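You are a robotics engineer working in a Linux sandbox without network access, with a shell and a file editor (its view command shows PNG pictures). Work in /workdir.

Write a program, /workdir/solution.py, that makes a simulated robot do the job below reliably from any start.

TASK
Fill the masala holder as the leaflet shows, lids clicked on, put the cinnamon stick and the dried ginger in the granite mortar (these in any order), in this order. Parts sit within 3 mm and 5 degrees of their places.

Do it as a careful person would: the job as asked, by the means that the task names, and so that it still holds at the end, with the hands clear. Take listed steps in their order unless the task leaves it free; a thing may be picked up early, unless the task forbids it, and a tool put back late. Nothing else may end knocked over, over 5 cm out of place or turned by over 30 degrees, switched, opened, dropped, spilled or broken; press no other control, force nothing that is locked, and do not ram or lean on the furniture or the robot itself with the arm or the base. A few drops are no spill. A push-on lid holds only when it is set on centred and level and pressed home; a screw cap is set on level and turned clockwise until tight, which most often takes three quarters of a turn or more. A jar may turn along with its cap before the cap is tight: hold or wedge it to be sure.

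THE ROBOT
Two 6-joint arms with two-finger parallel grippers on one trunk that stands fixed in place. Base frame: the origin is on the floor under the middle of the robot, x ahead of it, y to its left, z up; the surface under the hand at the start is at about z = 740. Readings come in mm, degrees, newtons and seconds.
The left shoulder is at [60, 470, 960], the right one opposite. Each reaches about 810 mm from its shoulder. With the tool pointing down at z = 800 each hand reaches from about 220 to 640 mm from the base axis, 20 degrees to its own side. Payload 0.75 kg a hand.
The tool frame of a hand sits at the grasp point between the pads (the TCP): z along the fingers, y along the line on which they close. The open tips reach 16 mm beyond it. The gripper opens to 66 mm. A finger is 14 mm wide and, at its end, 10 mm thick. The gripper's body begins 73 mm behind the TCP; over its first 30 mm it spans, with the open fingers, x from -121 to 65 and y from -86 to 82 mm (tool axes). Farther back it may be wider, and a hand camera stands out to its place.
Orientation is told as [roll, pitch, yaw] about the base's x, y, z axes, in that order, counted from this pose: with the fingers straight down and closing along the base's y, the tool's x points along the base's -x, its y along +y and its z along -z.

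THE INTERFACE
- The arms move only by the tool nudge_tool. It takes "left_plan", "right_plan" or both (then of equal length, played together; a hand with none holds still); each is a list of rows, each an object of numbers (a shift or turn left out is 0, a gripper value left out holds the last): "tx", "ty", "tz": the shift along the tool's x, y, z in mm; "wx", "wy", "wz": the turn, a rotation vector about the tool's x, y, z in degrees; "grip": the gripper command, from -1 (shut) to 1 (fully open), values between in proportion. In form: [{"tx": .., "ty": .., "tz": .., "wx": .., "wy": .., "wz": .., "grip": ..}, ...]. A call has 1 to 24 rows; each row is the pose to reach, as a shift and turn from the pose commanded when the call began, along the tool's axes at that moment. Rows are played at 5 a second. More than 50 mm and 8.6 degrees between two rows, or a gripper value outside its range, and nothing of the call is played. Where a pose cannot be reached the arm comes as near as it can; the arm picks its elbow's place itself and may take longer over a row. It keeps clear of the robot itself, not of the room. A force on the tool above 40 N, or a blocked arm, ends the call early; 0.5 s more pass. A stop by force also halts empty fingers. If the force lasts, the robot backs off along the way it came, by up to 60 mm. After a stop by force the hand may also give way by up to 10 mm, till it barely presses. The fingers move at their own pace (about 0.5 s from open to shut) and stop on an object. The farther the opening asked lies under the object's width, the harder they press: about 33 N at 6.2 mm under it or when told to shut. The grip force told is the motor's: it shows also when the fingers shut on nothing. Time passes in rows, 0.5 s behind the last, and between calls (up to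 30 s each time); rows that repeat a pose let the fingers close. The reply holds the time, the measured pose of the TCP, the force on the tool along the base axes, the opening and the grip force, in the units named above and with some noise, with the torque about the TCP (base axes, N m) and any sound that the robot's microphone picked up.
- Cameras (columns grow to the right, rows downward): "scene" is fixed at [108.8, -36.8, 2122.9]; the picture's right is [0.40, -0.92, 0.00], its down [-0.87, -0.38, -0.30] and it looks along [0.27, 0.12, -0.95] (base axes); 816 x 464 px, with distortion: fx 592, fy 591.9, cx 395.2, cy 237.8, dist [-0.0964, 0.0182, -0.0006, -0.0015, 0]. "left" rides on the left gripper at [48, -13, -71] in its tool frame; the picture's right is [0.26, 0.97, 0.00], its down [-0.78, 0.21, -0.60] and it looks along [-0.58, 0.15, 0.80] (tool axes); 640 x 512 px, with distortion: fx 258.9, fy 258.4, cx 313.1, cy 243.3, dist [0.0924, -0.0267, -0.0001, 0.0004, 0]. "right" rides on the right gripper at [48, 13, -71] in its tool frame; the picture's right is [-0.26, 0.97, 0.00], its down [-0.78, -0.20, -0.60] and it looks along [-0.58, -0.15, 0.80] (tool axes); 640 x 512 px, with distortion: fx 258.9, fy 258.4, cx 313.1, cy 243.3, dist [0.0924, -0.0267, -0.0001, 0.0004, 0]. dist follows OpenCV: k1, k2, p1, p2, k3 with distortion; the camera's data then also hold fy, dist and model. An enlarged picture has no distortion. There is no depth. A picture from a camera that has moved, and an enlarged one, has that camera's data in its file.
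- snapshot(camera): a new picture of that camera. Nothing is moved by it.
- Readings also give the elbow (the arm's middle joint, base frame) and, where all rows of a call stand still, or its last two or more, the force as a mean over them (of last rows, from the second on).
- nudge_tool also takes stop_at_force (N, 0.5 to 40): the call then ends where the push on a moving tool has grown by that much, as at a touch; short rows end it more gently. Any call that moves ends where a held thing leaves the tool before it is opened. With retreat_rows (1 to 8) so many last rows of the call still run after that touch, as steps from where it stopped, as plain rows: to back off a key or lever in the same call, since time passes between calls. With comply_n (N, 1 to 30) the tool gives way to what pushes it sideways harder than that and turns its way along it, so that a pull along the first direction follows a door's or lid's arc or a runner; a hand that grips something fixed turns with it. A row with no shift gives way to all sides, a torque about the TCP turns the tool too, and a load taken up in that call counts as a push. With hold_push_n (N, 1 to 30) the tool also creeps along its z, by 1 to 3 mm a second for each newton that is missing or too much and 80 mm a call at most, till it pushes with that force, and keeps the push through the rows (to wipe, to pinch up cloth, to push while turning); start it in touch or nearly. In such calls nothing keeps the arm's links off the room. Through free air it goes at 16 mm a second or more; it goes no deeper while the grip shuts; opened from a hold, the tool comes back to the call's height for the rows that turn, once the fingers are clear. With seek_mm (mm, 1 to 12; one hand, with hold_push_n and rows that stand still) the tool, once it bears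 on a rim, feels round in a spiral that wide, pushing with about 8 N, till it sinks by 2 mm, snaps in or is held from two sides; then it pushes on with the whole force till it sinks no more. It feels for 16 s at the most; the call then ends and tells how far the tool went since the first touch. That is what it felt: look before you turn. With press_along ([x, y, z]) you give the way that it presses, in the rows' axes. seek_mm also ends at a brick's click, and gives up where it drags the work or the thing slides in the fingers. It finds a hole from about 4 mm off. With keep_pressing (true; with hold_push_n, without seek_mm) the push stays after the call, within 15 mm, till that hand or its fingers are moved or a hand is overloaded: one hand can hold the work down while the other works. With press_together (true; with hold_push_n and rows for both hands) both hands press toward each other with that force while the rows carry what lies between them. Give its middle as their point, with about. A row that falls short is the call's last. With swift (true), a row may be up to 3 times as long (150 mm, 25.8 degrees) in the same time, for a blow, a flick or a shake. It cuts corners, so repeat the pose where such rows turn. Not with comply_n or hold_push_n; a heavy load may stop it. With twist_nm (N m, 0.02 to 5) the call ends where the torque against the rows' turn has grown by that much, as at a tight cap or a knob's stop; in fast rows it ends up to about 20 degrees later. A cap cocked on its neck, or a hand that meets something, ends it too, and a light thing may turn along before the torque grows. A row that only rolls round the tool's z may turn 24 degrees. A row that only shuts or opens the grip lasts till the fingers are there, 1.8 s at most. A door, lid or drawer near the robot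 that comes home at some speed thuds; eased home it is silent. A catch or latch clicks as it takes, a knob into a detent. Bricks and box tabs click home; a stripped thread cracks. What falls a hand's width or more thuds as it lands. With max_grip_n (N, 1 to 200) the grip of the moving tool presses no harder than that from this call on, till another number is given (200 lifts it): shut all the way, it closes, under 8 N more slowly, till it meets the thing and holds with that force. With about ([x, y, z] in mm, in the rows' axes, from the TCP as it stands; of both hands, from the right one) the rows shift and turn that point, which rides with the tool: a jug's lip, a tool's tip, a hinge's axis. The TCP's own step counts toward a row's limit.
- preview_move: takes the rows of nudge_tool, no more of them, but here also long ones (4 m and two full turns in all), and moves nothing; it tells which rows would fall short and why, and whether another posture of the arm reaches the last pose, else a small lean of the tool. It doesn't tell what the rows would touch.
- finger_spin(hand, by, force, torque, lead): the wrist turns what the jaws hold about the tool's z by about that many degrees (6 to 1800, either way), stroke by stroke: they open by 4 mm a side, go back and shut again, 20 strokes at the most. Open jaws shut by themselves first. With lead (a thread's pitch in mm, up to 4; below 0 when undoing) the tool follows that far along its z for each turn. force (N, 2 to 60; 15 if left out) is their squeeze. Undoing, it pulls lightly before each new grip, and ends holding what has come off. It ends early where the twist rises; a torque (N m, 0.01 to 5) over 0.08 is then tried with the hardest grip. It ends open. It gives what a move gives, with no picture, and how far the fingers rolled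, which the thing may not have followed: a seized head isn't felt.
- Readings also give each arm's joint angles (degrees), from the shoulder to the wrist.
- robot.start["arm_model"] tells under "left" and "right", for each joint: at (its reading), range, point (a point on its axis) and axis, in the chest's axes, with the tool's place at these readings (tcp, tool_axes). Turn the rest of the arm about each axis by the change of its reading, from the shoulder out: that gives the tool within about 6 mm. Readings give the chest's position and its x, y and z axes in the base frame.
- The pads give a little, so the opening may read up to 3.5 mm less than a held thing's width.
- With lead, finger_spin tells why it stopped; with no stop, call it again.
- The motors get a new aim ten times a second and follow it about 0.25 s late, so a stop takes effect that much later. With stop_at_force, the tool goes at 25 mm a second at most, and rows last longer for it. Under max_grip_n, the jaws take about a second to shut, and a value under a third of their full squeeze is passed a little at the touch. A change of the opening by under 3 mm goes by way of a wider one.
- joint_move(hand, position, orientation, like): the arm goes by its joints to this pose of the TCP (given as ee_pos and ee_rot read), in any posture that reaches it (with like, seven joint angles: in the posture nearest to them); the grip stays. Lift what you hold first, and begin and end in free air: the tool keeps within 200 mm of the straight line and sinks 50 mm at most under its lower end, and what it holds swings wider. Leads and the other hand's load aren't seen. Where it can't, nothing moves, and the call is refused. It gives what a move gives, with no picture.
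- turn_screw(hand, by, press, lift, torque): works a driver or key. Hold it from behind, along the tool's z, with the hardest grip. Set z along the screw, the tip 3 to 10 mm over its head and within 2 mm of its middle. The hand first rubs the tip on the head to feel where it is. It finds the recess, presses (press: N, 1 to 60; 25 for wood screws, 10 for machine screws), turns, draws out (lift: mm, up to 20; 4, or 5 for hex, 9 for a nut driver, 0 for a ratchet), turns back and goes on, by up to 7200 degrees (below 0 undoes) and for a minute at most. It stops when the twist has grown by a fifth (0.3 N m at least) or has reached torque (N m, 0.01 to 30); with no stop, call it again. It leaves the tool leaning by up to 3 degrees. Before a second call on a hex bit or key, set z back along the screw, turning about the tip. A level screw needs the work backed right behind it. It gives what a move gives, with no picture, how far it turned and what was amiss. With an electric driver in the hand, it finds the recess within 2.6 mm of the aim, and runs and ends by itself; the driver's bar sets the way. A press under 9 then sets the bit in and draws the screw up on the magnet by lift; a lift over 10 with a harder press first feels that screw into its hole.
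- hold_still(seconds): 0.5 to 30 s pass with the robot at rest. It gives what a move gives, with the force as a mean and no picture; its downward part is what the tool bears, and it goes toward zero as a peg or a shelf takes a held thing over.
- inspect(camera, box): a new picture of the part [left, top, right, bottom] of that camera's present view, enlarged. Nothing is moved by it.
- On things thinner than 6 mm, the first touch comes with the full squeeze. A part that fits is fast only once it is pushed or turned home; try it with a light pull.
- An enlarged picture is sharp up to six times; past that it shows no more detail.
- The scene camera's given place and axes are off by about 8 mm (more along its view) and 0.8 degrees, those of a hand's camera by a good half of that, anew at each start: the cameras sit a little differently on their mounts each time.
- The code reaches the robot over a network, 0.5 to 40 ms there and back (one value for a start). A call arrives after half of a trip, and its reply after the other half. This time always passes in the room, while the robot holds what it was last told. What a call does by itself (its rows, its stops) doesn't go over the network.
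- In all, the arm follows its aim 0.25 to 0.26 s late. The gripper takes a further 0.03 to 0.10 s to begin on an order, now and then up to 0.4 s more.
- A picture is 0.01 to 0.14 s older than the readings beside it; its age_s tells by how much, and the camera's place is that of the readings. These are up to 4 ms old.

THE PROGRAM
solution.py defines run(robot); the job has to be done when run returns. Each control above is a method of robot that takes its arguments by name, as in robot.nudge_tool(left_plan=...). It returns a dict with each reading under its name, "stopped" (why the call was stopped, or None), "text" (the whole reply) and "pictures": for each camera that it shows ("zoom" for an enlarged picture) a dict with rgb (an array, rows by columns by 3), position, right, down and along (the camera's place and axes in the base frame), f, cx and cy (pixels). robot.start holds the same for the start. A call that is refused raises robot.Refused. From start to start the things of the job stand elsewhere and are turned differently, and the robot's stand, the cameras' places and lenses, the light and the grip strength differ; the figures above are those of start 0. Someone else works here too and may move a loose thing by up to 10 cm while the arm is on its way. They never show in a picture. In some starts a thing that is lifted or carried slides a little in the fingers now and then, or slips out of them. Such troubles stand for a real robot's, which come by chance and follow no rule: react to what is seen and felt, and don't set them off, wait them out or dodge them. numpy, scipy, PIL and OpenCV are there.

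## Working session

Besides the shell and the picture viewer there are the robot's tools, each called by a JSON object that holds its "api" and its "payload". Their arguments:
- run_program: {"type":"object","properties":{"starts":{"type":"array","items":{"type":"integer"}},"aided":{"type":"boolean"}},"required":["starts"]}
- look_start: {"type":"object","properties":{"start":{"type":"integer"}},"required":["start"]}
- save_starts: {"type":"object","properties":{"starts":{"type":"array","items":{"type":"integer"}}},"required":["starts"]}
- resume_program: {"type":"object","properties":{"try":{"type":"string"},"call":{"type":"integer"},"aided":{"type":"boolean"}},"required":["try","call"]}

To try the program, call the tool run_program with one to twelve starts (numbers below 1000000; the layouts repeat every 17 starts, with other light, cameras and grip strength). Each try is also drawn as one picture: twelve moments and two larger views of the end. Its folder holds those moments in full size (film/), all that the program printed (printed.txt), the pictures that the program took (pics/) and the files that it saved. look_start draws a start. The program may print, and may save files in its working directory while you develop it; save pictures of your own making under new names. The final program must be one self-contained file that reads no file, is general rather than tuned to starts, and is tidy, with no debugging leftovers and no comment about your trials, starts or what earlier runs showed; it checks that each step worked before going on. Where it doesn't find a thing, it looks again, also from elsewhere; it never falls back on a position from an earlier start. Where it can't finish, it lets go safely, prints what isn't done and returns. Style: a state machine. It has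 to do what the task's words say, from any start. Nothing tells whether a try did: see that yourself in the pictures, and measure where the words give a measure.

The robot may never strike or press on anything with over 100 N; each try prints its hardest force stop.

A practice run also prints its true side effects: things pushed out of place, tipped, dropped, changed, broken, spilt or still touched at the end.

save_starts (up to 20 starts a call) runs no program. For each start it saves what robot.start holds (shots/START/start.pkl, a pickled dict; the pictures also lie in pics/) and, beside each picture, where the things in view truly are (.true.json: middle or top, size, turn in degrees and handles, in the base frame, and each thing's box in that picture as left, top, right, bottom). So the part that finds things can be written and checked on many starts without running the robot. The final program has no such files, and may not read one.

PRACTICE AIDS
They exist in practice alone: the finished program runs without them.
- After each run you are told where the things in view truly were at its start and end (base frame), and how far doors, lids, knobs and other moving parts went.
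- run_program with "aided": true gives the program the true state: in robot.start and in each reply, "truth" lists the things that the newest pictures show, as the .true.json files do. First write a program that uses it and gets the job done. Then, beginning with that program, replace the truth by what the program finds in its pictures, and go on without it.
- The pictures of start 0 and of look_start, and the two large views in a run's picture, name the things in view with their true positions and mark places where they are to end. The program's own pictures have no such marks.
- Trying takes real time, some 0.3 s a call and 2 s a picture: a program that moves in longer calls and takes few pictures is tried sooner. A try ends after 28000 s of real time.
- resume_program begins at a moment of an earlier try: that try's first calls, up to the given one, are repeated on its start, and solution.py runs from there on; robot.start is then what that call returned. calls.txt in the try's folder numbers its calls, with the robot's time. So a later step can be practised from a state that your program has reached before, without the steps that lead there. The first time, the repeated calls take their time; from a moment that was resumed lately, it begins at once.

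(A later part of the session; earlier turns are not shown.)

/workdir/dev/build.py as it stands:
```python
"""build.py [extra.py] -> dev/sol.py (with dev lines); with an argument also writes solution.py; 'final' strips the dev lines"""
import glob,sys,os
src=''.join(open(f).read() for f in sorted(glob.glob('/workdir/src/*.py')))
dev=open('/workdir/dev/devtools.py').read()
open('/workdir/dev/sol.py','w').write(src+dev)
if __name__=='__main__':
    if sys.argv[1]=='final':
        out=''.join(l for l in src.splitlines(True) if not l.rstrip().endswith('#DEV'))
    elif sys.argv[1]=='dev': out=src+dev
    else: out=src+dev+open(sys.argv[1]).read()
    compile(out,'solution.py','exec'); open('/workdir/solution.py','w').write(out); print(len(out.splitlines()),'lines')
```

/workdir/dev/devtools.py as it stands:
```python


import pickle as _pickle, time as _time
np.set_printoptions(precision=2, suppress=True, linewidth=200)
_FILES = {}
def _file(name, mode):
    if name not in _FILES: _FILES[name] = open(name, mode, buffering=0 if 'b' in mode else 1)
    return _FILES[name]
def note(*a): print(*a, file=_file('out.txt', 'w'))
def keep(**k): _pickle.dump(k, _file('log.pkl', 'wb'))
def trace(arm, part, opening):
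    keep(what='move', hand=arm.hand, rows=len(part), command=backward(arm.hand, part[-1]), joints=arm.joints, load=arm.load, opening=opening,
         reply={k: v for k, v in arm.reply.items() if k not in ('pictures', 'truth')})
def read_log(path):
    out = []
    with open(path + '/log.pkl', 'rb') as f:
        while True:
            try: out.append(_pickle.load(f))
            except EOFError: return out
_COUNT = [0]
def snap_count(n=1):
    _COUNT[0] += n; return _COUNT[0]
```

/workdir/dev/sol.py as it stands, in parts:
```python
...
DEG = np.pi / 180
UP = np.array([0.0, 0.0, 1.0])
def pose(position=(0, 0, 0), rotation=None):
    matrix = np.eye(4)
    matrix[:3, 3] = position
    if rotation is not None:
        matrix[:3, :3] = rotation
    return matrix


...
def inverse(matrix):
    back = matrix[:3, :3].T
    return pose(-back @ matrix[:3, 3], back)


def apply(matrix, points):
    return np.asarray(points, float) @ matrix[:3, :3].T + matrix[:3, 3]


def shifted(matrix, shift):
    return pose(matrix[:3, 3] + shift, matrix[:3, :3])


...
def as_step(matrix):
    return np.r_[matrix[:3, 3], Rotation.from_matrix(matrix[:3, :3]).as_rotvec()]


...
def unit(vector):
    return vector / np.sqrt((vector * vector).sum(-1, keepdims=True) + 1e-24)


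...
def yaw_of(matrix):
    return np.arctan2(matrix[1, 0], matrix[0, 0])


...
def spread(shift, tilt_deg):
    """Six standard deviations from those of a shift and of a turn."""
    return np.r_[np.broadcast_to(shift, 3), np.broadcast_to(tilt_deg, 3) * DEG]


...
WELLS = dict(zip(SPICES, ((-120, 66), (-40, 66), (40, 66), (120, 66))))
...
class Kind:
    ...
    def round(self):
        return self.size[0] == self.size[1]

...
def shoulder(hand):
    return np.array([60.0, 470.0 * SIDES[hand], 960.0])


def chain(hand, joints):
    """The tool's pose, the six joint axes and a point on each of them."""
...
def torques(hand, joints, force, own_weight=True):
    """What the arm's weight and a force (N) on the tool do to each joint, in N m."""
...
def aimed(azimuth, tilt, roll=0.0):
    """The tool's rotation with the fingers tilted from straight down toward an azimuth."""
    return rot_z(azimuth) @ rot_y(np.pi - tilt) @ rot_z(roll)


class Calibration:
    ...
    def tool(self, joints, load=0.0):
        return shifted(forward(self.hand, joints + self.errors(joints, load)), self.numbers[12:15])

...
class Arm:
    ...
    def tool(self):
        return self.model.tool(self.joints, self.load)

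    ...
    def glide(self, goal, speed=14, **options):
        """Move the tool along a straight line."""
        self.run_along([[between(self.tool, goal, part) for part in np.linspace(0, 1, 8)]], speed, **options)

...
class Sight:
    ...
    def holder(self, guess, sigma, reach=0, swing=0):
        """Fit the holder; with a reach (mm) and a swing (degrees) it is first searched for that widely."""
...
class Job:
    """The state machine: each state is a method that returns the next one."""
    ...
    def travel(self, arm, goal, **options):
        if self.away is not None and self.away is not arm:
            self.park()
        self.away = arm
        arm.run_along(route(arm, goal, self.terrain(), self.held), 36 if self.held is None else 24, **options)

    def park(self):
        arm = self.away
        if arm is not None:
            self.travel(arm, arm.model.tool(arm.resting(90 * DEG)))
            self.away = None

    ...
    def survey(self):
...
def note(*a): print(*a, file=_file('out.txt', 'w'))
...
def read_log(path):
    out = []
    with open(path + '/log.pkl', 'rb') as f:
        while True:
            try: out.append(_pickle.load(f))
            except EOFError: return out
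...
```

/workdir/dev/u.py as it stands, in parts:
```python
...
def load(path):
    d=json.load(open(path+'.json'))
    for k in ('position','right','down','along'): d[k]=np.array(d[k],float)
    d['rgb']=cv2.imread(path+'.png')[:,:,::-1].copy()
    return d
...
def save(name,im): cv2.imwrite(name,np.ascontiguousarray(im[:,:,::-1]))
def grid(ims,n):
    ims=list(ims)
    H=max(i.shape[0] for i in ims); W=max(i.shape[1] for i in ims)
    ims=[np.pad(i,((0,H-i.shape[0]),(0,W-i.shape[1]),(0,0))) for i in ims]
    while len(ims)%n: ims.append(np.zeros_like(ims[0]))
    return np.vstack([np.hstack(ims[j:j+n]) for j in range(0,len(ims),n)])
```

View /tmp/m.png

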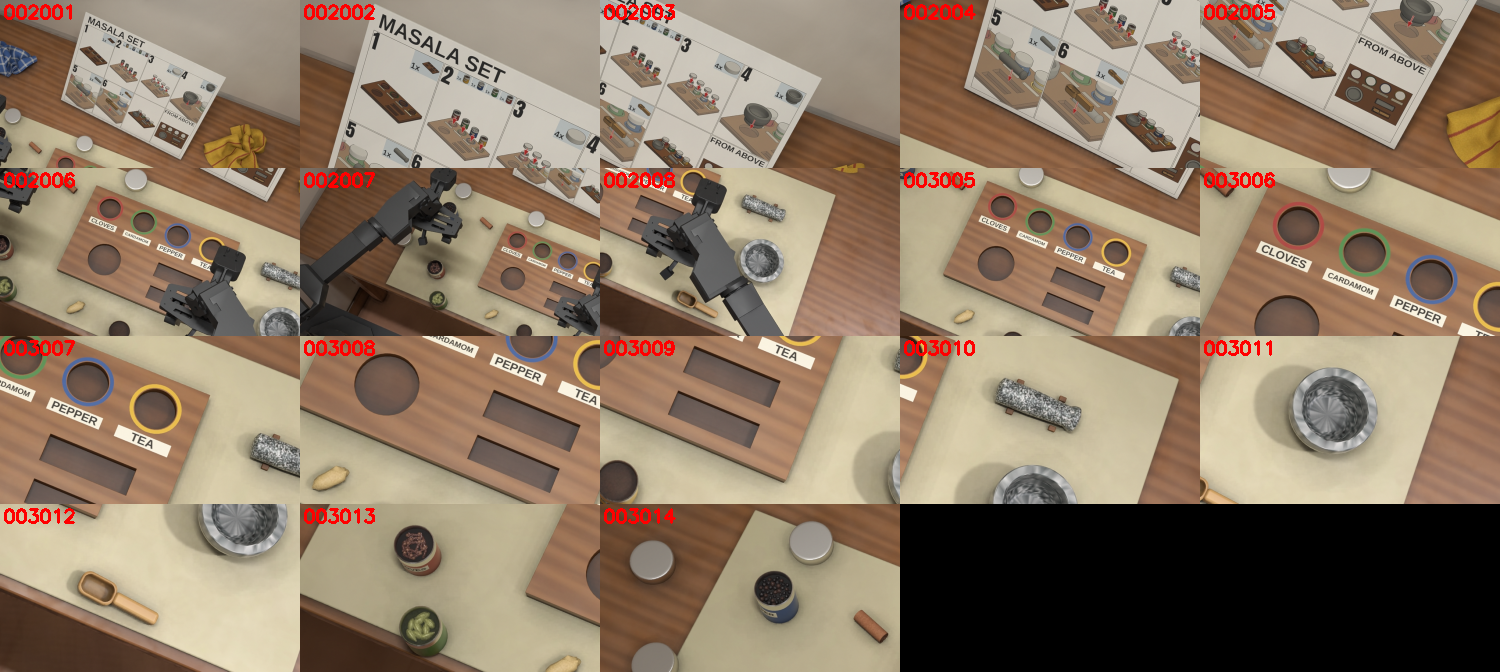

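```bash
cd /workdir && cat > /tmp/ov.py <<'E'
from u import *
ims=[]
for n,c in ((2,(480,360)),(4,(330,230)),(5,(330,200))):
    im=cv2.imread(f'/workdir/runs/002_start0/pics/00{n}_zoom.png')[:,:,::-1]
    print(im.shape)
    M=cv2.getRotationMatrix2D((im.shape[1]/2,im.shape[0]/2),24,1.0); M[:,2]+=(20,110)
    ims.append(cv2.warpAffine(im,M,(im.shape[1]+40,im.shape[0]+220),flags=cv2.INTER_CUBIC))
save('/tmp/m.png',grid(ims,2))
E
./py /tmp/ov.py; python -c "
import json
for t in json.load(open('/workdir/shots/0/pics/000_scene.true.json'))['things']: print(t)
" | cut -c1-230; cat runs/013_start9/printed.txt | head
```

```text
(459, 816, 3)
(459, 816, 3)
(459, 816, 3)
{'name': 'teak masala holder', 'centre': [499.0, 66.0, 756.0], 'size': [340.0, 210.0, 20.0], 'yaw': -90.0, 'tilt': 0, 'foot_top_z': [746.0, 766.0], 'box': [332, 185, 495, 310]}
{'name': 'clove tin', 'centre': [389.0, 362.0, 772.0], 'size': [44.0, 44.0, 52.0], 'yaw': -88.0, 'tilt': 0, 'foot_top_z': [746.0, 798.0], 'box': [272, 229, 294, 253]}
{'name': 'cardamom tin', 'centre': [310.0, 316.0, 772.0], 'size': [44.0, 44.0, 52.0], 'yaw': 137.0, 'tilt': 0, 'foot_top_z': [746.0, 798.0], 'box': [275, 266, 297, 289]}
{'name': 'pepper tin', 'centre': [567.0, 404.0, 772.0], 'size': [44.0, 44.0, 52.0], 'yaw': -119.0, 'tilt': 0, 'foot_top_z': [746.0, 798.0], 'box': [290, 160, 310, 182]}
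{'name': 'tea leaf tin', 'centre': [318.0, 58.0, 772.0], 'size': [44.0, 44.0, 52.0], 'yaw': -107.0, 'tilt': 0, 'foot_top_z': [746.0, 798.0], 'box': [378, 306, 398, 329]}
{'name': 'granite mortar', 'centre': [452.0, -243.0, 773.0], 'size': [91.0, 91.0, 54.0], 'yaw': 107.0, 'tilt': 0, 'foot_top_z': [746.0, 800.0], 'box': [511, 294, 551, 334]}
{'name': 'granite pestle', 'centre': [571.0, -214.0, 760.0], 'size': [96.0, 29.0, 29.0], 'yaw': -90.0, 'tilt': 9, 'foot_top_z': [744.0, 777.0], 'box': [513, 254, 553, 279]}
{'name': 'wooden scoop', 'centre': [321.0, -157.0, 755.0], 'size': [90.0, 26.0, 18.0], 'yaw': -95.0, 'tilt': 0, 'foot_top_z': [746.0, 764.0], 'box': [455, 340, 492, 366]}
{'name': 'steel tin lid', 'centre': [654.0, 162.0, 753.0], 'size': [52.0, 52.0, 15.0], 'yaw': 120.0, 'tilt': 0, 'foot_top_z': [746.0, 761.0], 'box': [393, 170, 413, 192]}
{'name': 'steel tin lid', 'centre': [444.0, 501.0, 751.0], 'size': [52.0, 52.0, 15.0], 'yaw': -99.0, 'tilt': 9, 'foot_top_z': [739.0, 763.0], 'box': [237, 197, 255, 214]}
{'name': 'steel tin lid', 'centre': [652.0, 403.0, 753.0], 'size': [52.0, 52.0, 15.0], 'yaw': 110.0, 'tilt': 0, 'foot_top_z': [746.0, 761.0], 'box': [306, 137, 326, 157]}
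{'name': 'steel tin lid', 'centre': [558.0, 564.0, 747.0], 'size': [52.0, 52.0, 15.0], 'yaw': -8.0, 'tilt': 0, 'foot_top_z': [740.0, 755.0]}
{'name': 'cinnamon stick', 'centre': [584.0, 295.0, 754.0], 'size': [42.0, 15.0, 15.0], 'yaw': 70.0, 'tilt': 0, 'foot_top_z': [746.0, 761.0], 'box': [335, 177, 351, 192]}
{'name': 'dried ginger', 'centre': [335.0, 166.0, 754.0], 'size': [44.0, 19.0, 17.0], 'yaw': -42.0, 'tilt': 0, 'foot_top_z': [746.0, 763.0], 'box': [340, 289, 357, 300]}
{'name': 'cream work board', 'centre': [484.0, 66.0, 745.0], 'size': [840.0, 370.0, 11.0], 'yaw': -90.0, 'tilt': 0, 'foot_top_z': [740.0, 751.0], 'box': [224, 139, 596, 384]}
```

View /tmp/m.png

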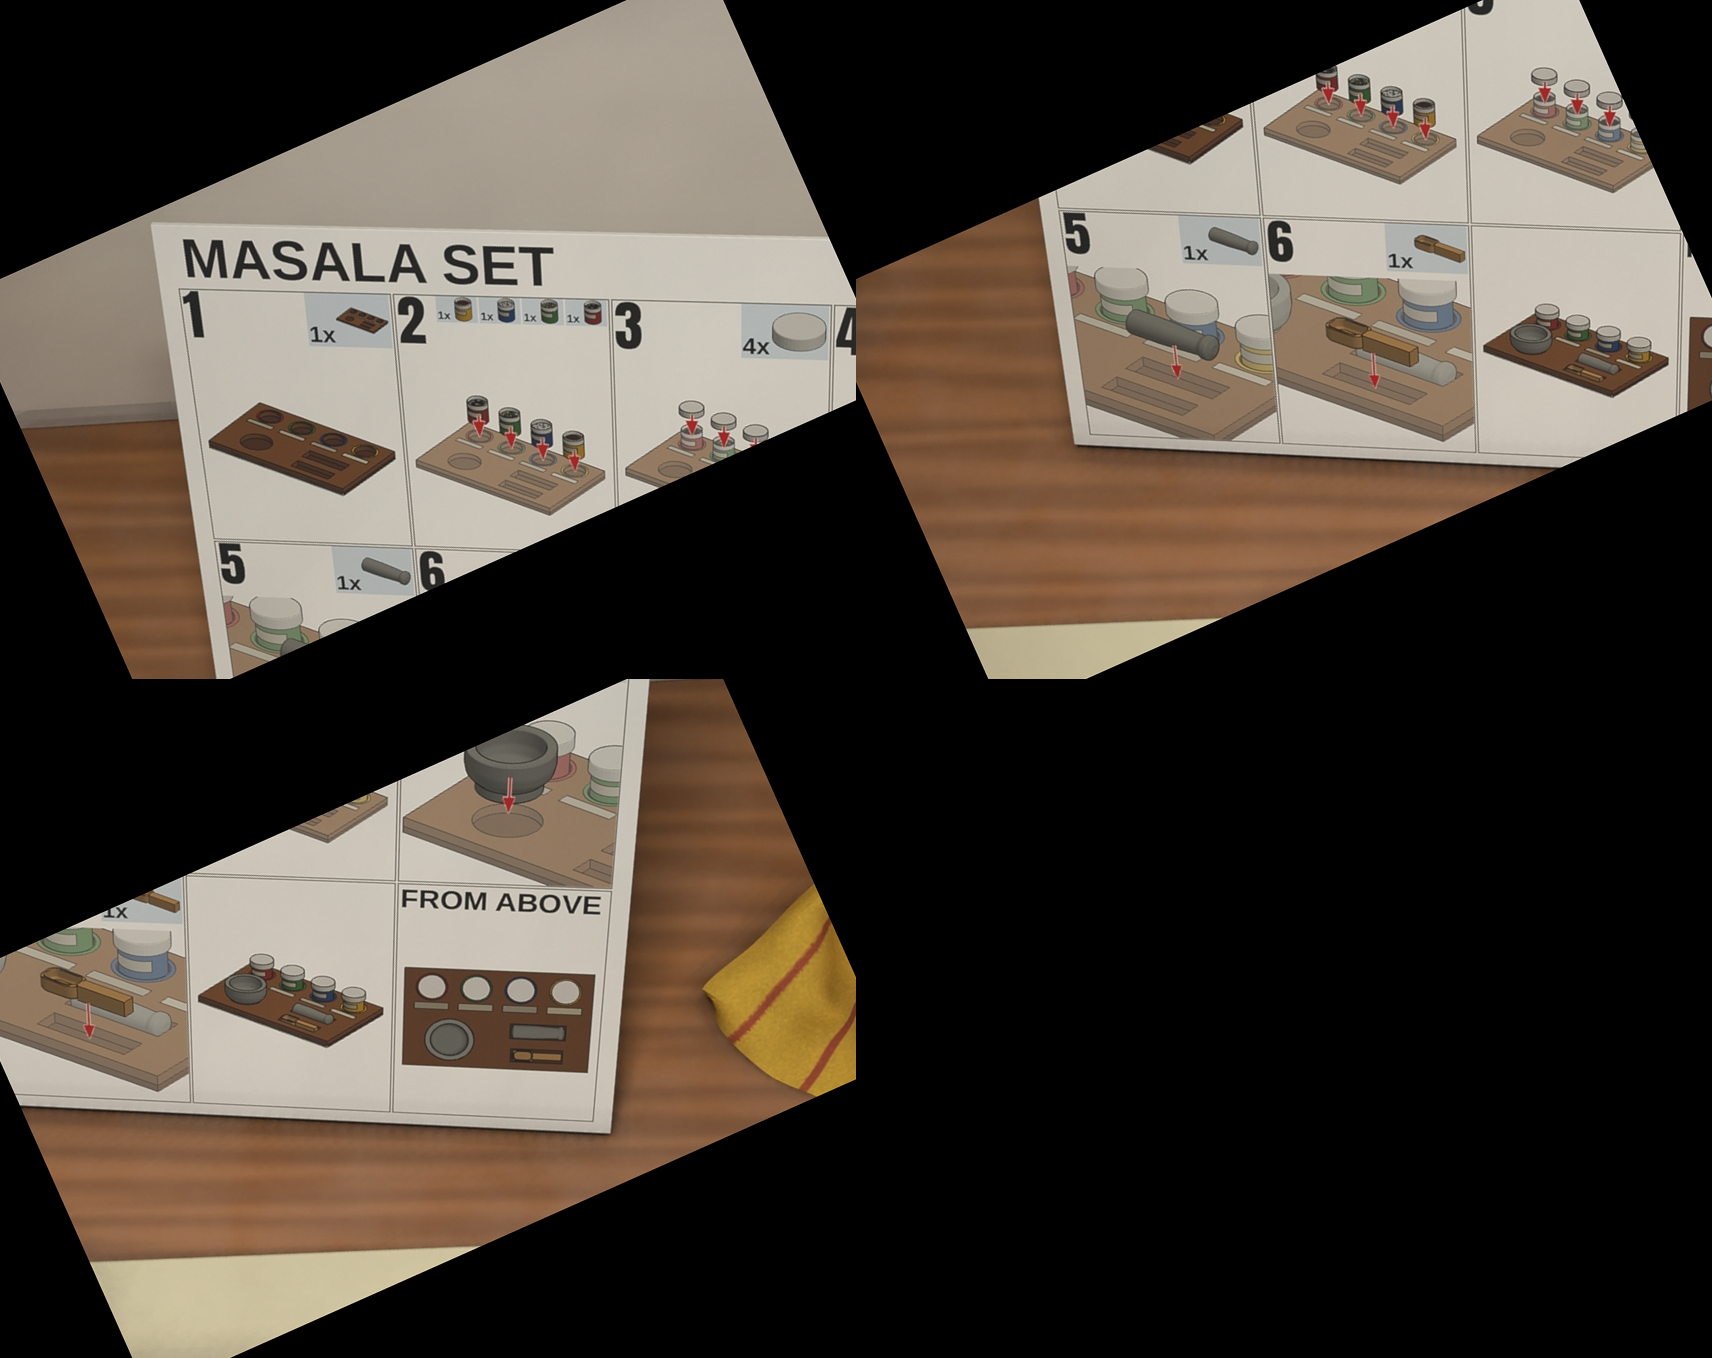

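```bash
cd /workdir
cat > /tmp/exp1.py <<'E'

class Exp(Job):
    def calibrate(self):
        arms, self.arms = self.arms, self.arms[:1]
        Job.calibrate(self)
        self.arms = arms
        return self.drag if abs(yaw_of(self.world.holder)) < 0.5 else self.touch
    def descend(self, arm, goal, top, bottom):
        self.travel(arm, shifted(goal, UP * 60), opening=0)
        arm.glide(shifted(goal, UP * top))
        for z in np.arange(top - 2, bottom, -2):
            arm.glide(shifted(goal, UP * z), free=False)
            t = arm.tool
            tips = apply(t, [(5, 0, 16), (-5, 0, 16)])[:, 2].min()
            note('  want %.1f got %.1f tips %.1f cam62 %.1f cam73 %.1f' % (goal[2, 3] + z, t[2, 3], tips, apply(t, (65, 0, -62))[2], apply(t, (65, 0, -73))[2]), arm.reply['left_wrist_force'], (arm.joints / DEG).round(1))
            if t[2, 3] - goal[2, 3] - z > 6: break
        arm.glide(shifted(goal, UP * 60), free=False)
    def touch(self):
        arm = self.arms[0]
        H = self.world.holder
        for name, local, tilt in (('cam', (22, 152), 50), ('cam', (22, 152), 44), ('tips', (-205, 20), 0), ('tips', (30, 175), 35)):
            p = apply(H, (*local, 0)); d = p - shoulder('left')
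            note(name, tilt, 'reach', np.hypot(d[0], d[1]), p)
            goal = pose((p[0], p[1], 762), aimed(np.arctan2(d[1], d[0]), tilt * DEG))
            self.descend(arm, goal, 24 if name == 'cam' else 10, -14)
        self.park()
    def drag(self):
        arm = self.arms[0]
        H = self.world.holder.copy()
        p = apply(H, (*WELLS['clove'], 0)); d = p - shoulder('left'); way = unit(p - H[:3, 3])
        goal = pose(p + UP * 7, aimed(np.arctan2(d[1], d[0]), 0))
        self.travel(arm, shifted(goal, UP * 60), opening=0)
        arm.glide(shifted(goal, UP * 20)); arm.glide(goal, 6)
        for k in range(10, 65, 6):
            arm.glide(shifted(goal, way * k), 6, free=False)
            note(k, arm.tool[:3, 3] - goal[:3, 3], (arm.tool[:3, 3] - goal[:3, 3]) @ way, arm.reply['left_wrist_force'])
        arm.glide(shifted(arm.tool, -way * 8), 6, free=False)
        arm.glide(shifted(arm.tool, UP * 60), free=False)
        self.survey()
        note('holder', as_step(inverse(H) @ self.world.holder) / spread(1, 1), H[:3, 3], yaw_of(H) / DEG)
def run(robot):
    Exp(robot).run()
E
python dev/build.py /tmp/exp1.py
```

```text
1729 lines
```

{"api": "run_program", "payload": {"starts": [2,10]}}

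```text
start 2: the program ran to its end; ended at 163 s after 101 calls; force stops 0; side effects: none; picture: runs/014_start2/film.png
truly, at the start (base frame, mm): teak masala holder middle [447.0, 68.0, 756.0], turned -90.0 degrees; clove tin middle [503.0, 519.0, 766.0], turned 74.0 degrees; cardamom tin middle [282.0, 269.0, 772.0], turned -125.0 degrees; pepper tin middle [358.0, 310.0, 772.0], turned 145.0 degrees; tea leaf tin middle [646.0, 408.0, 766.0], turned -73.0 degrees; granite mortar middle [426.0, -265.0, 773.0], turned -141.0 degrees; granite pestle middle [520.0, -212.0, 760.0], turned -90.0 degrees; wooden scoop middle [303.0, -249.0, 755.0], turned 33.0 degrees; steel tin lid middle [541.0, 432.0, 753.0], turned 4.0 degrees; steel tin lid middle [534.0, 286.0, 753.0], turned 97.0 degrees; steel tin lid middle [635.0, 253.0, 751.0], turned 153.0 degrees; steel tin lid middle [369.0, 479.0, 753.0], turned 40.0 degrees; cinnamon stick middle [599.0, 136.0, 754.0], turned -13.0 degrees; dried ginger middle [379.0, -147.0, 754.0], turned 128.0 degrees; cream work board middle [432.0, 68.0, 745.0], turned -90.0 degrees
truly, at the end (base frame, mm): teak masala holder middle [447.0, 68.0, 756.0], turned -90.0 degrees; clove tin middle [503.0, 519.0, 766.0], turned 74.0 degrees; cardamom tin middle [282.0, 269.0, 772.0], turned -125.0 degrees; pepper tin middle [358.0, 310.0, 772.0], turned 145.0 degrees; tea leaf tin middle [646.0, 408.0, 766.0], turned -73.0 degrees; granite mortar middle [426.0, -265.0, 773.0], turned -141.0 degrees; granite pestle middle [520.0, -212.0, 760.0], turned -90.0 degrees; wooden scoop middle [303.0, -249.0, 755.0], turned 33.0 degrees; steel tin lid middle [541.0, 432.0, 753.0], turned 4.0 degrees; steel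 tin lid middle [534.0, 286.0, 753.0], turned 97.0 degrees; steel tin lid middle [635.0, 253.0, 751.0], turned 153.0 degrees; steel tin lid middle [369.0, 479.0, 753.0], turned 40.0 degrees; cinnamon stick middle [599.0, 136.0, 754.0], turned -13.0 degrees; dried ginger middle [379.0, -147.0, 754.0], turned 128.0 degrees
Not done: clove tin
Not done: cardamom tin
Not done: pepper tin
Not done: tea tin
Not done: lid on the clove tin
Not done: lid on the cardamom tin
Not done: lid on the pepper tin
Not done: lid on the tea tin
Not done: mortar
Not done: pestle
Not done: scoop
Not done: cinnamon in the mortar
Not done: ginger in the mortar

start 10: the program ran to its end; ended at 83 s after 66 calls; force stops 0; side effects: none; picture: runs/014_start10/film.png
truly, at the start (base frame, mm): teak masala holder middle [553.0, -13.0, 756.0], turned -5.0 degrees; clove tin middle [562.0, 154.0, 772.0], turned 42.0 degrees; cardamom tin middle [658.0, 170.0, 772.0], turned -115.0 degrees; pepper tin middle [468.0, 263.0, 772.0], turned -168.0 degrees; tea leaf tin middle [716.0, 350.0, 766.0], turned 150.0 degrees; granite mortar middle [335.0, -270.0, 773.0], turned 170.0 degrees; granite pestle middle [570.0, -262.0, 760.0], turned -90.0 degrees; wooden scoop middle [454.0, -343.0, 755.0], turned 96.0 degrees; steel tin lid middle [335.0, 240.0, 753.0], turned 82.0 degrees; steel tin lid middle [397.0, 335.0, 753.0], turned -11.0 degrees; steel tin lid middle [643.0, 259.0, 753.0], turned -6.0 degrees; steel tin lid middle [460.0, 419.0, 753.0], turned 50.0 degrees; cinnamon stick middle [348.0, 172.0, 754.0], turned -79.0 degrees; dried ginger middle [516.0, -167.0, 754.0], turned 157.0 degrees; cream work board middle [482.0, 18.0, 745.0], turned -90.0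 degrees
truly, at the end (base frame, mm): teak masala holder middle [516.0, 9.0, 756.0], turned -4.0 degrees; clove tin middle [562.0, 154.0, 772.0], turned 42.0 degrees; cardamom tin middle [658.0, 170.0, 772.0], turned -115.0 degrees; pepper tin middle [468.0, 263.0, 772.0], turned -168.0 degrees; tea leaf tin middle [716.0, 350.0, 766.0], turned 150.0 degrees; granite mortar middle [335.0, -270.0, 773.0], turned 170.0 degrees; granite pestle middle [570.0, -262.0, 760.0], turned -90.0 degrees; wooden scoop middle [454.0, -343.0, 755.0], turned 96.0 degrees; steel tin lid middle [335.0, 240.0, 753.0], turned 82.0 degrees; steel tin lid middle [397.0, 335.0, 753.0], turned -11.0 degrees; steel tin lid middle [643.0, 259.0, 753.0], turned -6.0 degrees; steel tin lid middle [460.0, 419.0, 753.0], turned 50.0 degrees; cinnamon stick middle [348.0, 172.0, 754.0], turned -79.0 degrees; dried ginger middle [516.0, -167.0, 754.0], turned 157.0 degrees
Not done: clove tin
Not done: cardamom tin
Not done: pepper tin
Not done: tea tin
Not done: lid on the clove tin
Not done: lid on the cardamom tin
Not done: lid on the pepper tin
Not done: lid on the tea tin
Not done: mortar
Not done: pestle
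Not done: scoop
Not done: cinnamon in the mortar
Not done: ginger in the mortar
```

```bash
cd /workdir && sed -n '/touch/,$p' runs/014_start2/out.txt | cut -c1-130; sed -n '/ drag/,$p' runs/014_start10/out.txt | cut -c1-130;  grep -h offsets runs/014*/out.txt
```

```text
  80.1 touch
cam 50 reach 675.4381607985645 [593.88  56.25 766.  ]
  want 784.0 got 784.4 tips 770.3 cam62 774.7 cam73 781.8 [0.9, -0.6, 0.1] [-39.4  55.5  69.    6.7   4.1  -3.8]
  want 782.0 got 781.3 tips 767.2 cam62 771.6 cam73 778.7 [-0.6, 1.0, 1.4] [-39.3  55.9  68.9   6.7   3.8  -3.7]
  want 780.0 got 779.0 tips 764.9 cam62 769.3 cam73 776.4 [-1.0, 0.8, 1.2] [-39.3  56.2  68.9   7.    3.6  -4. ]
  want 778.0 got 775.4 tips 761.2 cam62 765.9 cam73 773.0 [-2.5, 2.4, 1.1] [-39.3  56.5  69.    7.5   3.4  -4.7]
  want 776.0 got 773.1 tips 758.9 cam62 763.4 cam73 770.5 [-3.3, 4.0, 1.3] [-39.3  57.   68.3  10.6   3.3  -7.5]
  want 774.0 got 773.1 tips 759.0 cam62 763.5 cam73 770.6 [1.8, -2.9, -1.4] [-39.3  57.   68.3   9.3   3.4  -6.1]
  want 772.0 got 774.1 tips 760.0 cam62 764.0 cam73 771.1 [3.1, -1.8, -0.5] [-39.3  57.   68.3   9.6   3.1  -6.4]
  want 770.0 got 767.1 tips 752.9 cam62 757.8 cam73 764.9 [-1.7, 1.3, 1.4] [-39.5  57.6  68.4  12.9   3.  -10. ]
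  want 768.0 got 768.3 tips 754.2 cam62 758.2 cam73 765.3 [-0.9, -0.1, 0.2] [-39.4  57.6  68.4  12.1   2.5  -9.5]
  want 766.0 got 766.3 tips 752.2 cam62 756.4 cam73 763.4 [-1.0, 0.3, 1.2] [-39.4  57.8  68.3  10.9   2.4  -8.1]
  want 764.0 got 764.4 tips 750.2 cam62 754.6 cam73 761.7 [-3.3, 4.9, 1.7] [-39.4  58.1  68.2   9.6   2.4  -6.8]
  want 762.0 got 762.8 tips 748.7 cam62 752.9 cam73 759.9 [-1.7, 3.0, 1.6] [-39.4  58.4  68.   12.8   2.2 -10. ]
  want 760.0 got 762.1 tips 748.0 cam62 751.7 cam73 758.7 [0.7, 0.7, 1.1] [-39.3  58.5  67.9   9.3   1.7  -6.4]
  want 758.0 got 761.9 tips 747.8 cam62 751.2 cam73 758.2 [-2.3, 1.7, 4.1] [-39.3  58.7  67.9  10.8   1.5  -7.8]
  want 756.0 got 761.7 tips 747.6 cam62 751.1 cam73 758.1 [-2.3, 4.2, 4.8] [-39.4  58.9  67.3  12.1   1.9  -9.3]
  want 754.0 got 761.8 tips 747.9 cam62 750.5 cam73 757.5 [-2.2, 1.4, 11.9] [-39.3  59.   67.3  11.5   1.3  -8.8]
cam 44 reach 675.4381607985645 [593.88  56.25 766.  ]
  want 784.0 got 783.6 tips 768.6 cam62 783.4 cam73 791.4 [-3.9, 3.3, 1.8] [-39.3  56.4  63.8   3.5  14.5  -0.6]
  want 782.0 got 781.3 tips 766.3 cam62 781.0 cam73 788.9 [-5.5, 4.2, 1.1] [-39.4  56.8  63.5   3.7  14.3  -0.8]
  want 780.0 got 780.5 tips 765.5 cam62 779.7 cam73 787.5 [0.2, -1.0, 1.0] [-39.4  57.   63.4   3.9  13.9  -0.9]
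  want 778.0 got 777.8 tips 762.8 cam62 777.0 cam73 784.9 [-0.6, 0.1, 1.1] [-39.3  57.2  63.6   3.3  13.5  -0.1]
  want 776.0 got 774.7 tips 759.6 cam62 774.8 cam73 782.8 [-1.5, 1.3, 2.1] [-39.3  57.4  63.5   2.3  14.    0.8]
  want 774.0 got 772.7 tips 757.7 cam62 772.2 cam73 780.1 [0.1, -0.3, 0.9] [-39.3  57.8  63.5   4.4  13.3  -1.6]
  want 772.0 got 769.6 tips 754.6 cam62 769.6 cam73 777.6 [-3.0, 3.0, 1.8] [-39.2  58.   63.4   4.   13.4  -1. ]
  want 770.0 got 769.5 tips 754.4 cam62 769.3 cam73 777.2 [-0.8, 0.0, 0.3] [-39.3  58.1  63.3   2.7  13.3   0.3]
  want 768.0 got 767.1 tips 752.0 cam62 767.2 cam73 775.2 [-3.0, 2.9, 0.5] [-39.3  58.3  63.3   2.9  13.3   0.2]
  want 766.0 got 764.5 tips 749.5 cam62 764.5 cam73 772.4 [-3.5, 2.9, 1.1] [-39.3  58.8  62.9   4.   13.1  -0.8]
  want 764.0 got 765.2 tips 750.2 cam62 764.5 cam73 772.4 [1.5, -2.6, -0.3] [-39.3  58.9  62.8   3.5  12.7  -0.3]
  want 762.0 got 762.4 tips 747.4 cam62 762.0 cam73 769.9 [-0.7, -0.5, 3.7] [-39.3  59.1  62.9   3.2  12.6   0. ]
  want 760.0 got 762.3 tips 747.3 cam62 761.7 cam73 769.7 [-3.5, 2.5, 4.3] [-39.3  59.1  62.9   2.5  12.5   0.7]
  want 758.0 got 762.1 tips 747.2 cam62 761.3 cam73 769.2 [-5.7, 4.5, 4.3] [-39.3  59.5  62.2   2.9  12.6   0.2]
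  want 756.0 got 762.1 tips 747.2 cam62 760.4 cam73 768.3 [0.8, 0.0, 4.6] [-39.4  59.6  62.3   4.5  11.9  -1.2]
tips 0 reach 441.6268887488984 [459.56 281.88 766.  ]
  want 770.0 got 771.2 tips 755.1 cam62 832.9 cam73 843.9 [2.2, -0.9, 2.0] [-27.   35.7  96.1   2.4  46.5   0.2]
  want 768.0 got 769.1 tips 753.0 cam62 830.8 cam73 841.8 [0.8, -0.8, 1.8] [-27.1  35.9  96.3   2.4  46.1   0. ]
  want 766.0 got 766.3 tips 750.3 cam62 828.5 cam73 839.5 [-3.0, 1.0, 2.2] [-27.1  36.3  96.3   2.4  46.2   0. ]
  want 764.0 got 764.5 tips 748.5 cam62 826.5 cam73 837.5 [-1.1, 0.4, 2.1] [-27.1  36.5  96.3   2.5  45.7   0. ]
  want 762.0 got 763.5 tips 747.5 cam62 825.3 cam73 836.3 [-1.5, 0.1, 4.2] [-27.1  36.7  96.3   2.5  45.5  -0. ]
  want 760.0 got 763.4 tips 747.4 cam62 825.3 cam73 836.3 [-1.2, 1.2, 9.4] [-27.   36.7  96.2   2.2  45.5   0.4]
  want 758.0 got 763.3 tips 747.2 cam62 825.0 cam73 836.0 [-3.2, 0.0, 19.7] [-27.1  36.7  96.3   2.6  45.4  -0. ]
  want 756.0 got 763.3 tips 747.3 cam62 825.0 cam73 836.0 [-9.0, 5.2, 14.7] [-27.1  36.7  96.3   2.5  45.4   0.1]
tips 35 reach 698.4833023338565 [616.96  48.48 766.  ]
  want 770.0 got 769.8 tips 753.8 cam62 783.7 cam73 792.8 [7.0, -6.1, -2.4] [-38.7  68.1  38.4   2.7  37.3   0.4]
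  want 768.0 got 768.1 tips 752.2 cam62 781.6 cam73 790.6 [-4.3, 2.5, 1.1] [-38.7  68.2  38.5   2.7  36.7   0.3]
  want 766.0 got 763.7 tips 747.8 cam62 777.3 cam73 786.3 [-6.5, 5.5, 0.9] [-38.7  69.   37.8   2.7  36.7   0.3]
  want 764.0 got 762.1 tips 746.2 cam62 775.4 cam73 784.4 [2.4, -1.4, -0.6] [-38.6  69.   38.2   2.5  36.1   0.5]
  want 762.0 got 760.2 tips 744.3 cam62 773.8 cam73 782.8 [-7.7, 6.4, 2.5] [-38.6  69.2  38.1   2.7  36.3   0.3]
  want 760.0 got 758.9 tips 743.0 cam62 772.5 cam73 781.5 [-6.9, 5.8, 2.1] [-38.6  69.7  37.3   2.6  36.5   0.4]
  want 758.0 got 760.2 tips 744.3 cam62 772.9 cam73 781.9 [1.6, -1.5, 0.4] [-38.7  69.9  36.8   3.1  36.2   0. ]
  want 756.0 got 757.0 tips 741.0 cam62 769.8 cam73 778.7 [6.1, -3.9, 5.4] [-38.6  69.9  37.4   2.9  35.7   0.2]
  want 754.0 got 757.0 tips 741.0 cam62 769.4 cam73 778.4 [0.1, 0.3, 1.2] [-38.6  69.9  37.6   3.1  35.3   0.1]
  want 752.0 got 756.8 tips 740.9 cam62 769.2 cam73 778.1 [-2.7, 2.5, 2.6] [-38.6  69.9  37.6   3.1  35.2   0. ]
  want 750.0 got 756.9 tips 741.0 cam62 768.9 cam73 777.8 [-3.6, 3.2, 5.3] [-38.6  69.9  37.7   2.7  34.9   0.2]
  54.2 drag
10 [-7.41  4.6   0.89] 8.717657702100633 [5.1, -4.8, -1.8]
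16 [-12.29   8.22   1.36] 14.782700552181412 [4.9, -4.2, -1.4]
22 [-15.88  11.54   2.93] 19.60463774659292 [6.9, -5.0, -1.2]
28 [-19.87  14.75   4.11] 24.700884561169733 [6.0, -5.6, -1.2]
34 [-24.46  17.77   5.07] 30.193489109222934 [4.0, -2.9, -3.1]
40 [-29.94  20.69   4.95] 36.37487279405229 [7.1, -5.9, -1.1]
46 [-35.32  23.6    5.03] 42.48015073771125 [5.6, -5.2, -1.8]
52 [-39.8   26.71   4.11] 47.92635346630648 [5.6, -5.3, -1.2]
58 [-45.28  29.43   4.48] 54.00588614992878 [5.2, -4.7, -1.0]
64 [-50.47  32.35   4.96] 59.94359516164826 [5.9, -5.3, -0.9]
    [('mortar', [332.0, -275.0, 746.0], 0), ('cardamom', [651.0, 168.0, 746.0], 0), ('tea', [708.0, 349.0, 740.0], 0), ('clove', [
holder [-38.92  18.8    0.     0.     0.     0.98] [547.83 -15.7  766.  ] -4.224012366042013
    offsets [-0.27 -0.17 -0.16  0.18  0.47  3.07] flex [-0.   -0.01  0.04  0.53  0.43  0.  ] base [-3.17 -0.99 -0.21] mount [ 2.44 -0.95 -0.53] [-0.1   0.16  0.32]
    offsets [ 1.07 -0.36  0.2  -2.33  1.33 -0.97] flex [-0.    0.01  0.03  0.47  0.16  0.  ] base [-0.73  6.84  1.68] mount [-8.74  1.21  6.62] [ 0.57 -0.35 -0.31]
```

```bash
cd /workdir
cat > /tmp/k.py <<'E'
import build
from sol import *
R=[]
for d in ('013_start9','013_start4','014_start2'):
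    for e in read_log('/workdir/runs/'+d):
        if e['what']=='move':
            r=e['reply']; h=e['hand']; tool,axes,pts=chain(h,e['joints'])
            F=np.array(r[h+'_wrist_force']); M=np.array(r[h+'_moment'])
            tau=(np.cross(tool[:3,3]-pts,F)*axes).sum(1)/1000+axes@M
            R.append(np.r_[(e['command']-e['joints'])/DEG,tau,torques(h,e['joints'],[0,0,0]),F[2]])
R=np.array(R); print(len(R))
for j in range(6):
    A=np.c_[R[:,j],R[:,12+j],np.ones(len(R))]; ok=np.abs(R[:,j])<5
    for name,sel in (('all',ok),('pressed',ok&(R[:,18]>8))):
        c=np.linalg.lstsq(A[sel],R[sel,6+j],rcond=None)[0]; print(j,name,sel.sum(),c.round(3),'res',(A[sel]@c-R[sel,6+j]).std().round(2),'sd',R[sel,6+j].std().round(2))
for d in ('013_start9','013_start4'):
    print([(e['reply']['heard'],round(e['reply'][e['hand']+'_wrist_force'][2])) for e in read_log('/workdir/runs/'+d) if e['what']=='move' and e['reply'].get('heard')])
E
./py /tmp/k.py
```

```text
674
0 all 674 [-1.01  0.    0.08] res 0.39 sd 0.41
0 pressed 106 [-2.69  0.    0.15] res 0.41 sd 0.56
1 all 674 [-2.47 -0.27 -0.33] res 2.44 sd 4.22
1 pressed 106 [-2.79 -0.62  1.  ] res 1.14 sd 3.72
2 all 674 [-3.27 -0.78  1.56] res 1.82 sd 2.59
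2 pressed 106 [-3.03 -2.16  4.41] res 1.73 sd 2.49
3 all 674 [-0.09 -0.1   0.02] res 0.16 sd 0.16
3 pressed 106 [-0.61 -2.5   0.01] res 0.19 sd 0.31
4 all 674 [-0.98 -0.88  0.23] res 0.67 sd 0.82
4 pressed 106 [-1.42 -2.77  0.4 ] res 0.44 sd 1.23
5 all 674 [-0.01  0.09  0.  ] res 0.03 sd 0.03
5 pressed 106 [-0.06 -3.93  0.02] res 0.03 sd 0.04
[('snap', 13), ('snap', 6), ('snap', 5), ('snap', 10)]
[('snap', 11), ('snap', 15), ('snap', 11), ('pop', -2), ('snap', -1)]
```

```bash
cd /workdir && cat > /tmp/k.py <<'E'
import build
from sol import *
L=[e for e in read_log('/workdir/runs/013_start4') if e['what']=='move']
i=[k for k,e in enumerate(L) if e['reply'].get('heard')=='pop'][0]
for e in L[i-7:i+4]:
    r=e['reply']; h=e['hand']; print(r['time_s'],e['rows'],e['opening'],r[h+'_ee_pos'],r[h+'_wrist_force'],r[h+'_gripper_width'],r.get('heard'),(e['command']-e['joints'])/DEG)
print(L[i]['reply']['text'][-300:])
E
./py /tmp/k.py
```

```text
385.2 1 None [526.8, 36.8, 812.1] [-0.2, 1.7, 18.7] 50.1 None [-0.21  2.13  0.41 -0.58  1.12  0.03]
385.9 1 None [526.7, 36.8, 812.0] [4.2, -2.3, 22.9] 50.1 None [-0.23  2.73  0.48 -0.5   1.14  0.06]
386.6 1 None [526.6, 36.7, 812.0] [2.2, 0.9, 23.4] 50.1 None [-0.2   2.74  0.47 -0.81  1.31  0.21]
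387.3 1 None [526.5, 36.9, 812.0] [2.4, 0.3, 24.0] 50.3 None [-0.24  3.3   0.66 -0.7   1.14  0.11]
388.1 1 None [526.4, 37.0, 811.9] [0.8, 0.7, 25.9] 50.3 None [-0.24  3.94  0.68 -0.69  1.19  0.1 ]
388.8 1 None [525.8, 37.5, 808.9] [2.2, 0.3, 25.0] 50.6 None [-0.32  4.23  0.85 -0.38  1.09 -0.06]
389.5 1 None [524.5, 38.5, 802.3] [-0.8, 4.2, 22.5] 50.6 None [-0.37  3.53  1.07 -0.41  0.64 -0.04]
390.6 3 None [519.1, 42.4, 783.6] [0.1, -1.4, -2.4] 40.4 pop [ 0.13 -2.89 -1.58 -0.09  0.6  -0.22]
391.5 2 50.4 [519.8, 41.5, 787.6] [2.8, -1.8, -1.4] 50.2 snap [ 0.21 -2.56 -1.5  -0.31  0.51  0.27]
393.2 6 None [520.3, 41.1, 832.3] [0.2, 0.1, -3.0] 50.2 None [ 0.02 -3.11 -0.95  0.1   0.41 -0.35]
399.1 20 66 [630.9, 196.0, 834.7] [-1.0, -0.2, 0.7] 66.0 None [ 0.19 -0.4  -0.07 -0.64 -0.26  0.26]
 53.1
right_finger_force: 0.1
right_joint angles: [90.1, -11.0, 0.0, 94.9, 0.0, 90.3, 0.1]
right_elbow: [60.7, -468.3, 1265.1]
left joints allow a turn about the tool's z of: [160.0, -180.0]
chest position: [-0.1, 0.0, 960.0]
chest axes: [[1.0, 0.0, 0.0], [0.0, 1.0, 0.0], [0.0, 0.0, 1.0]]
heard: pop
```

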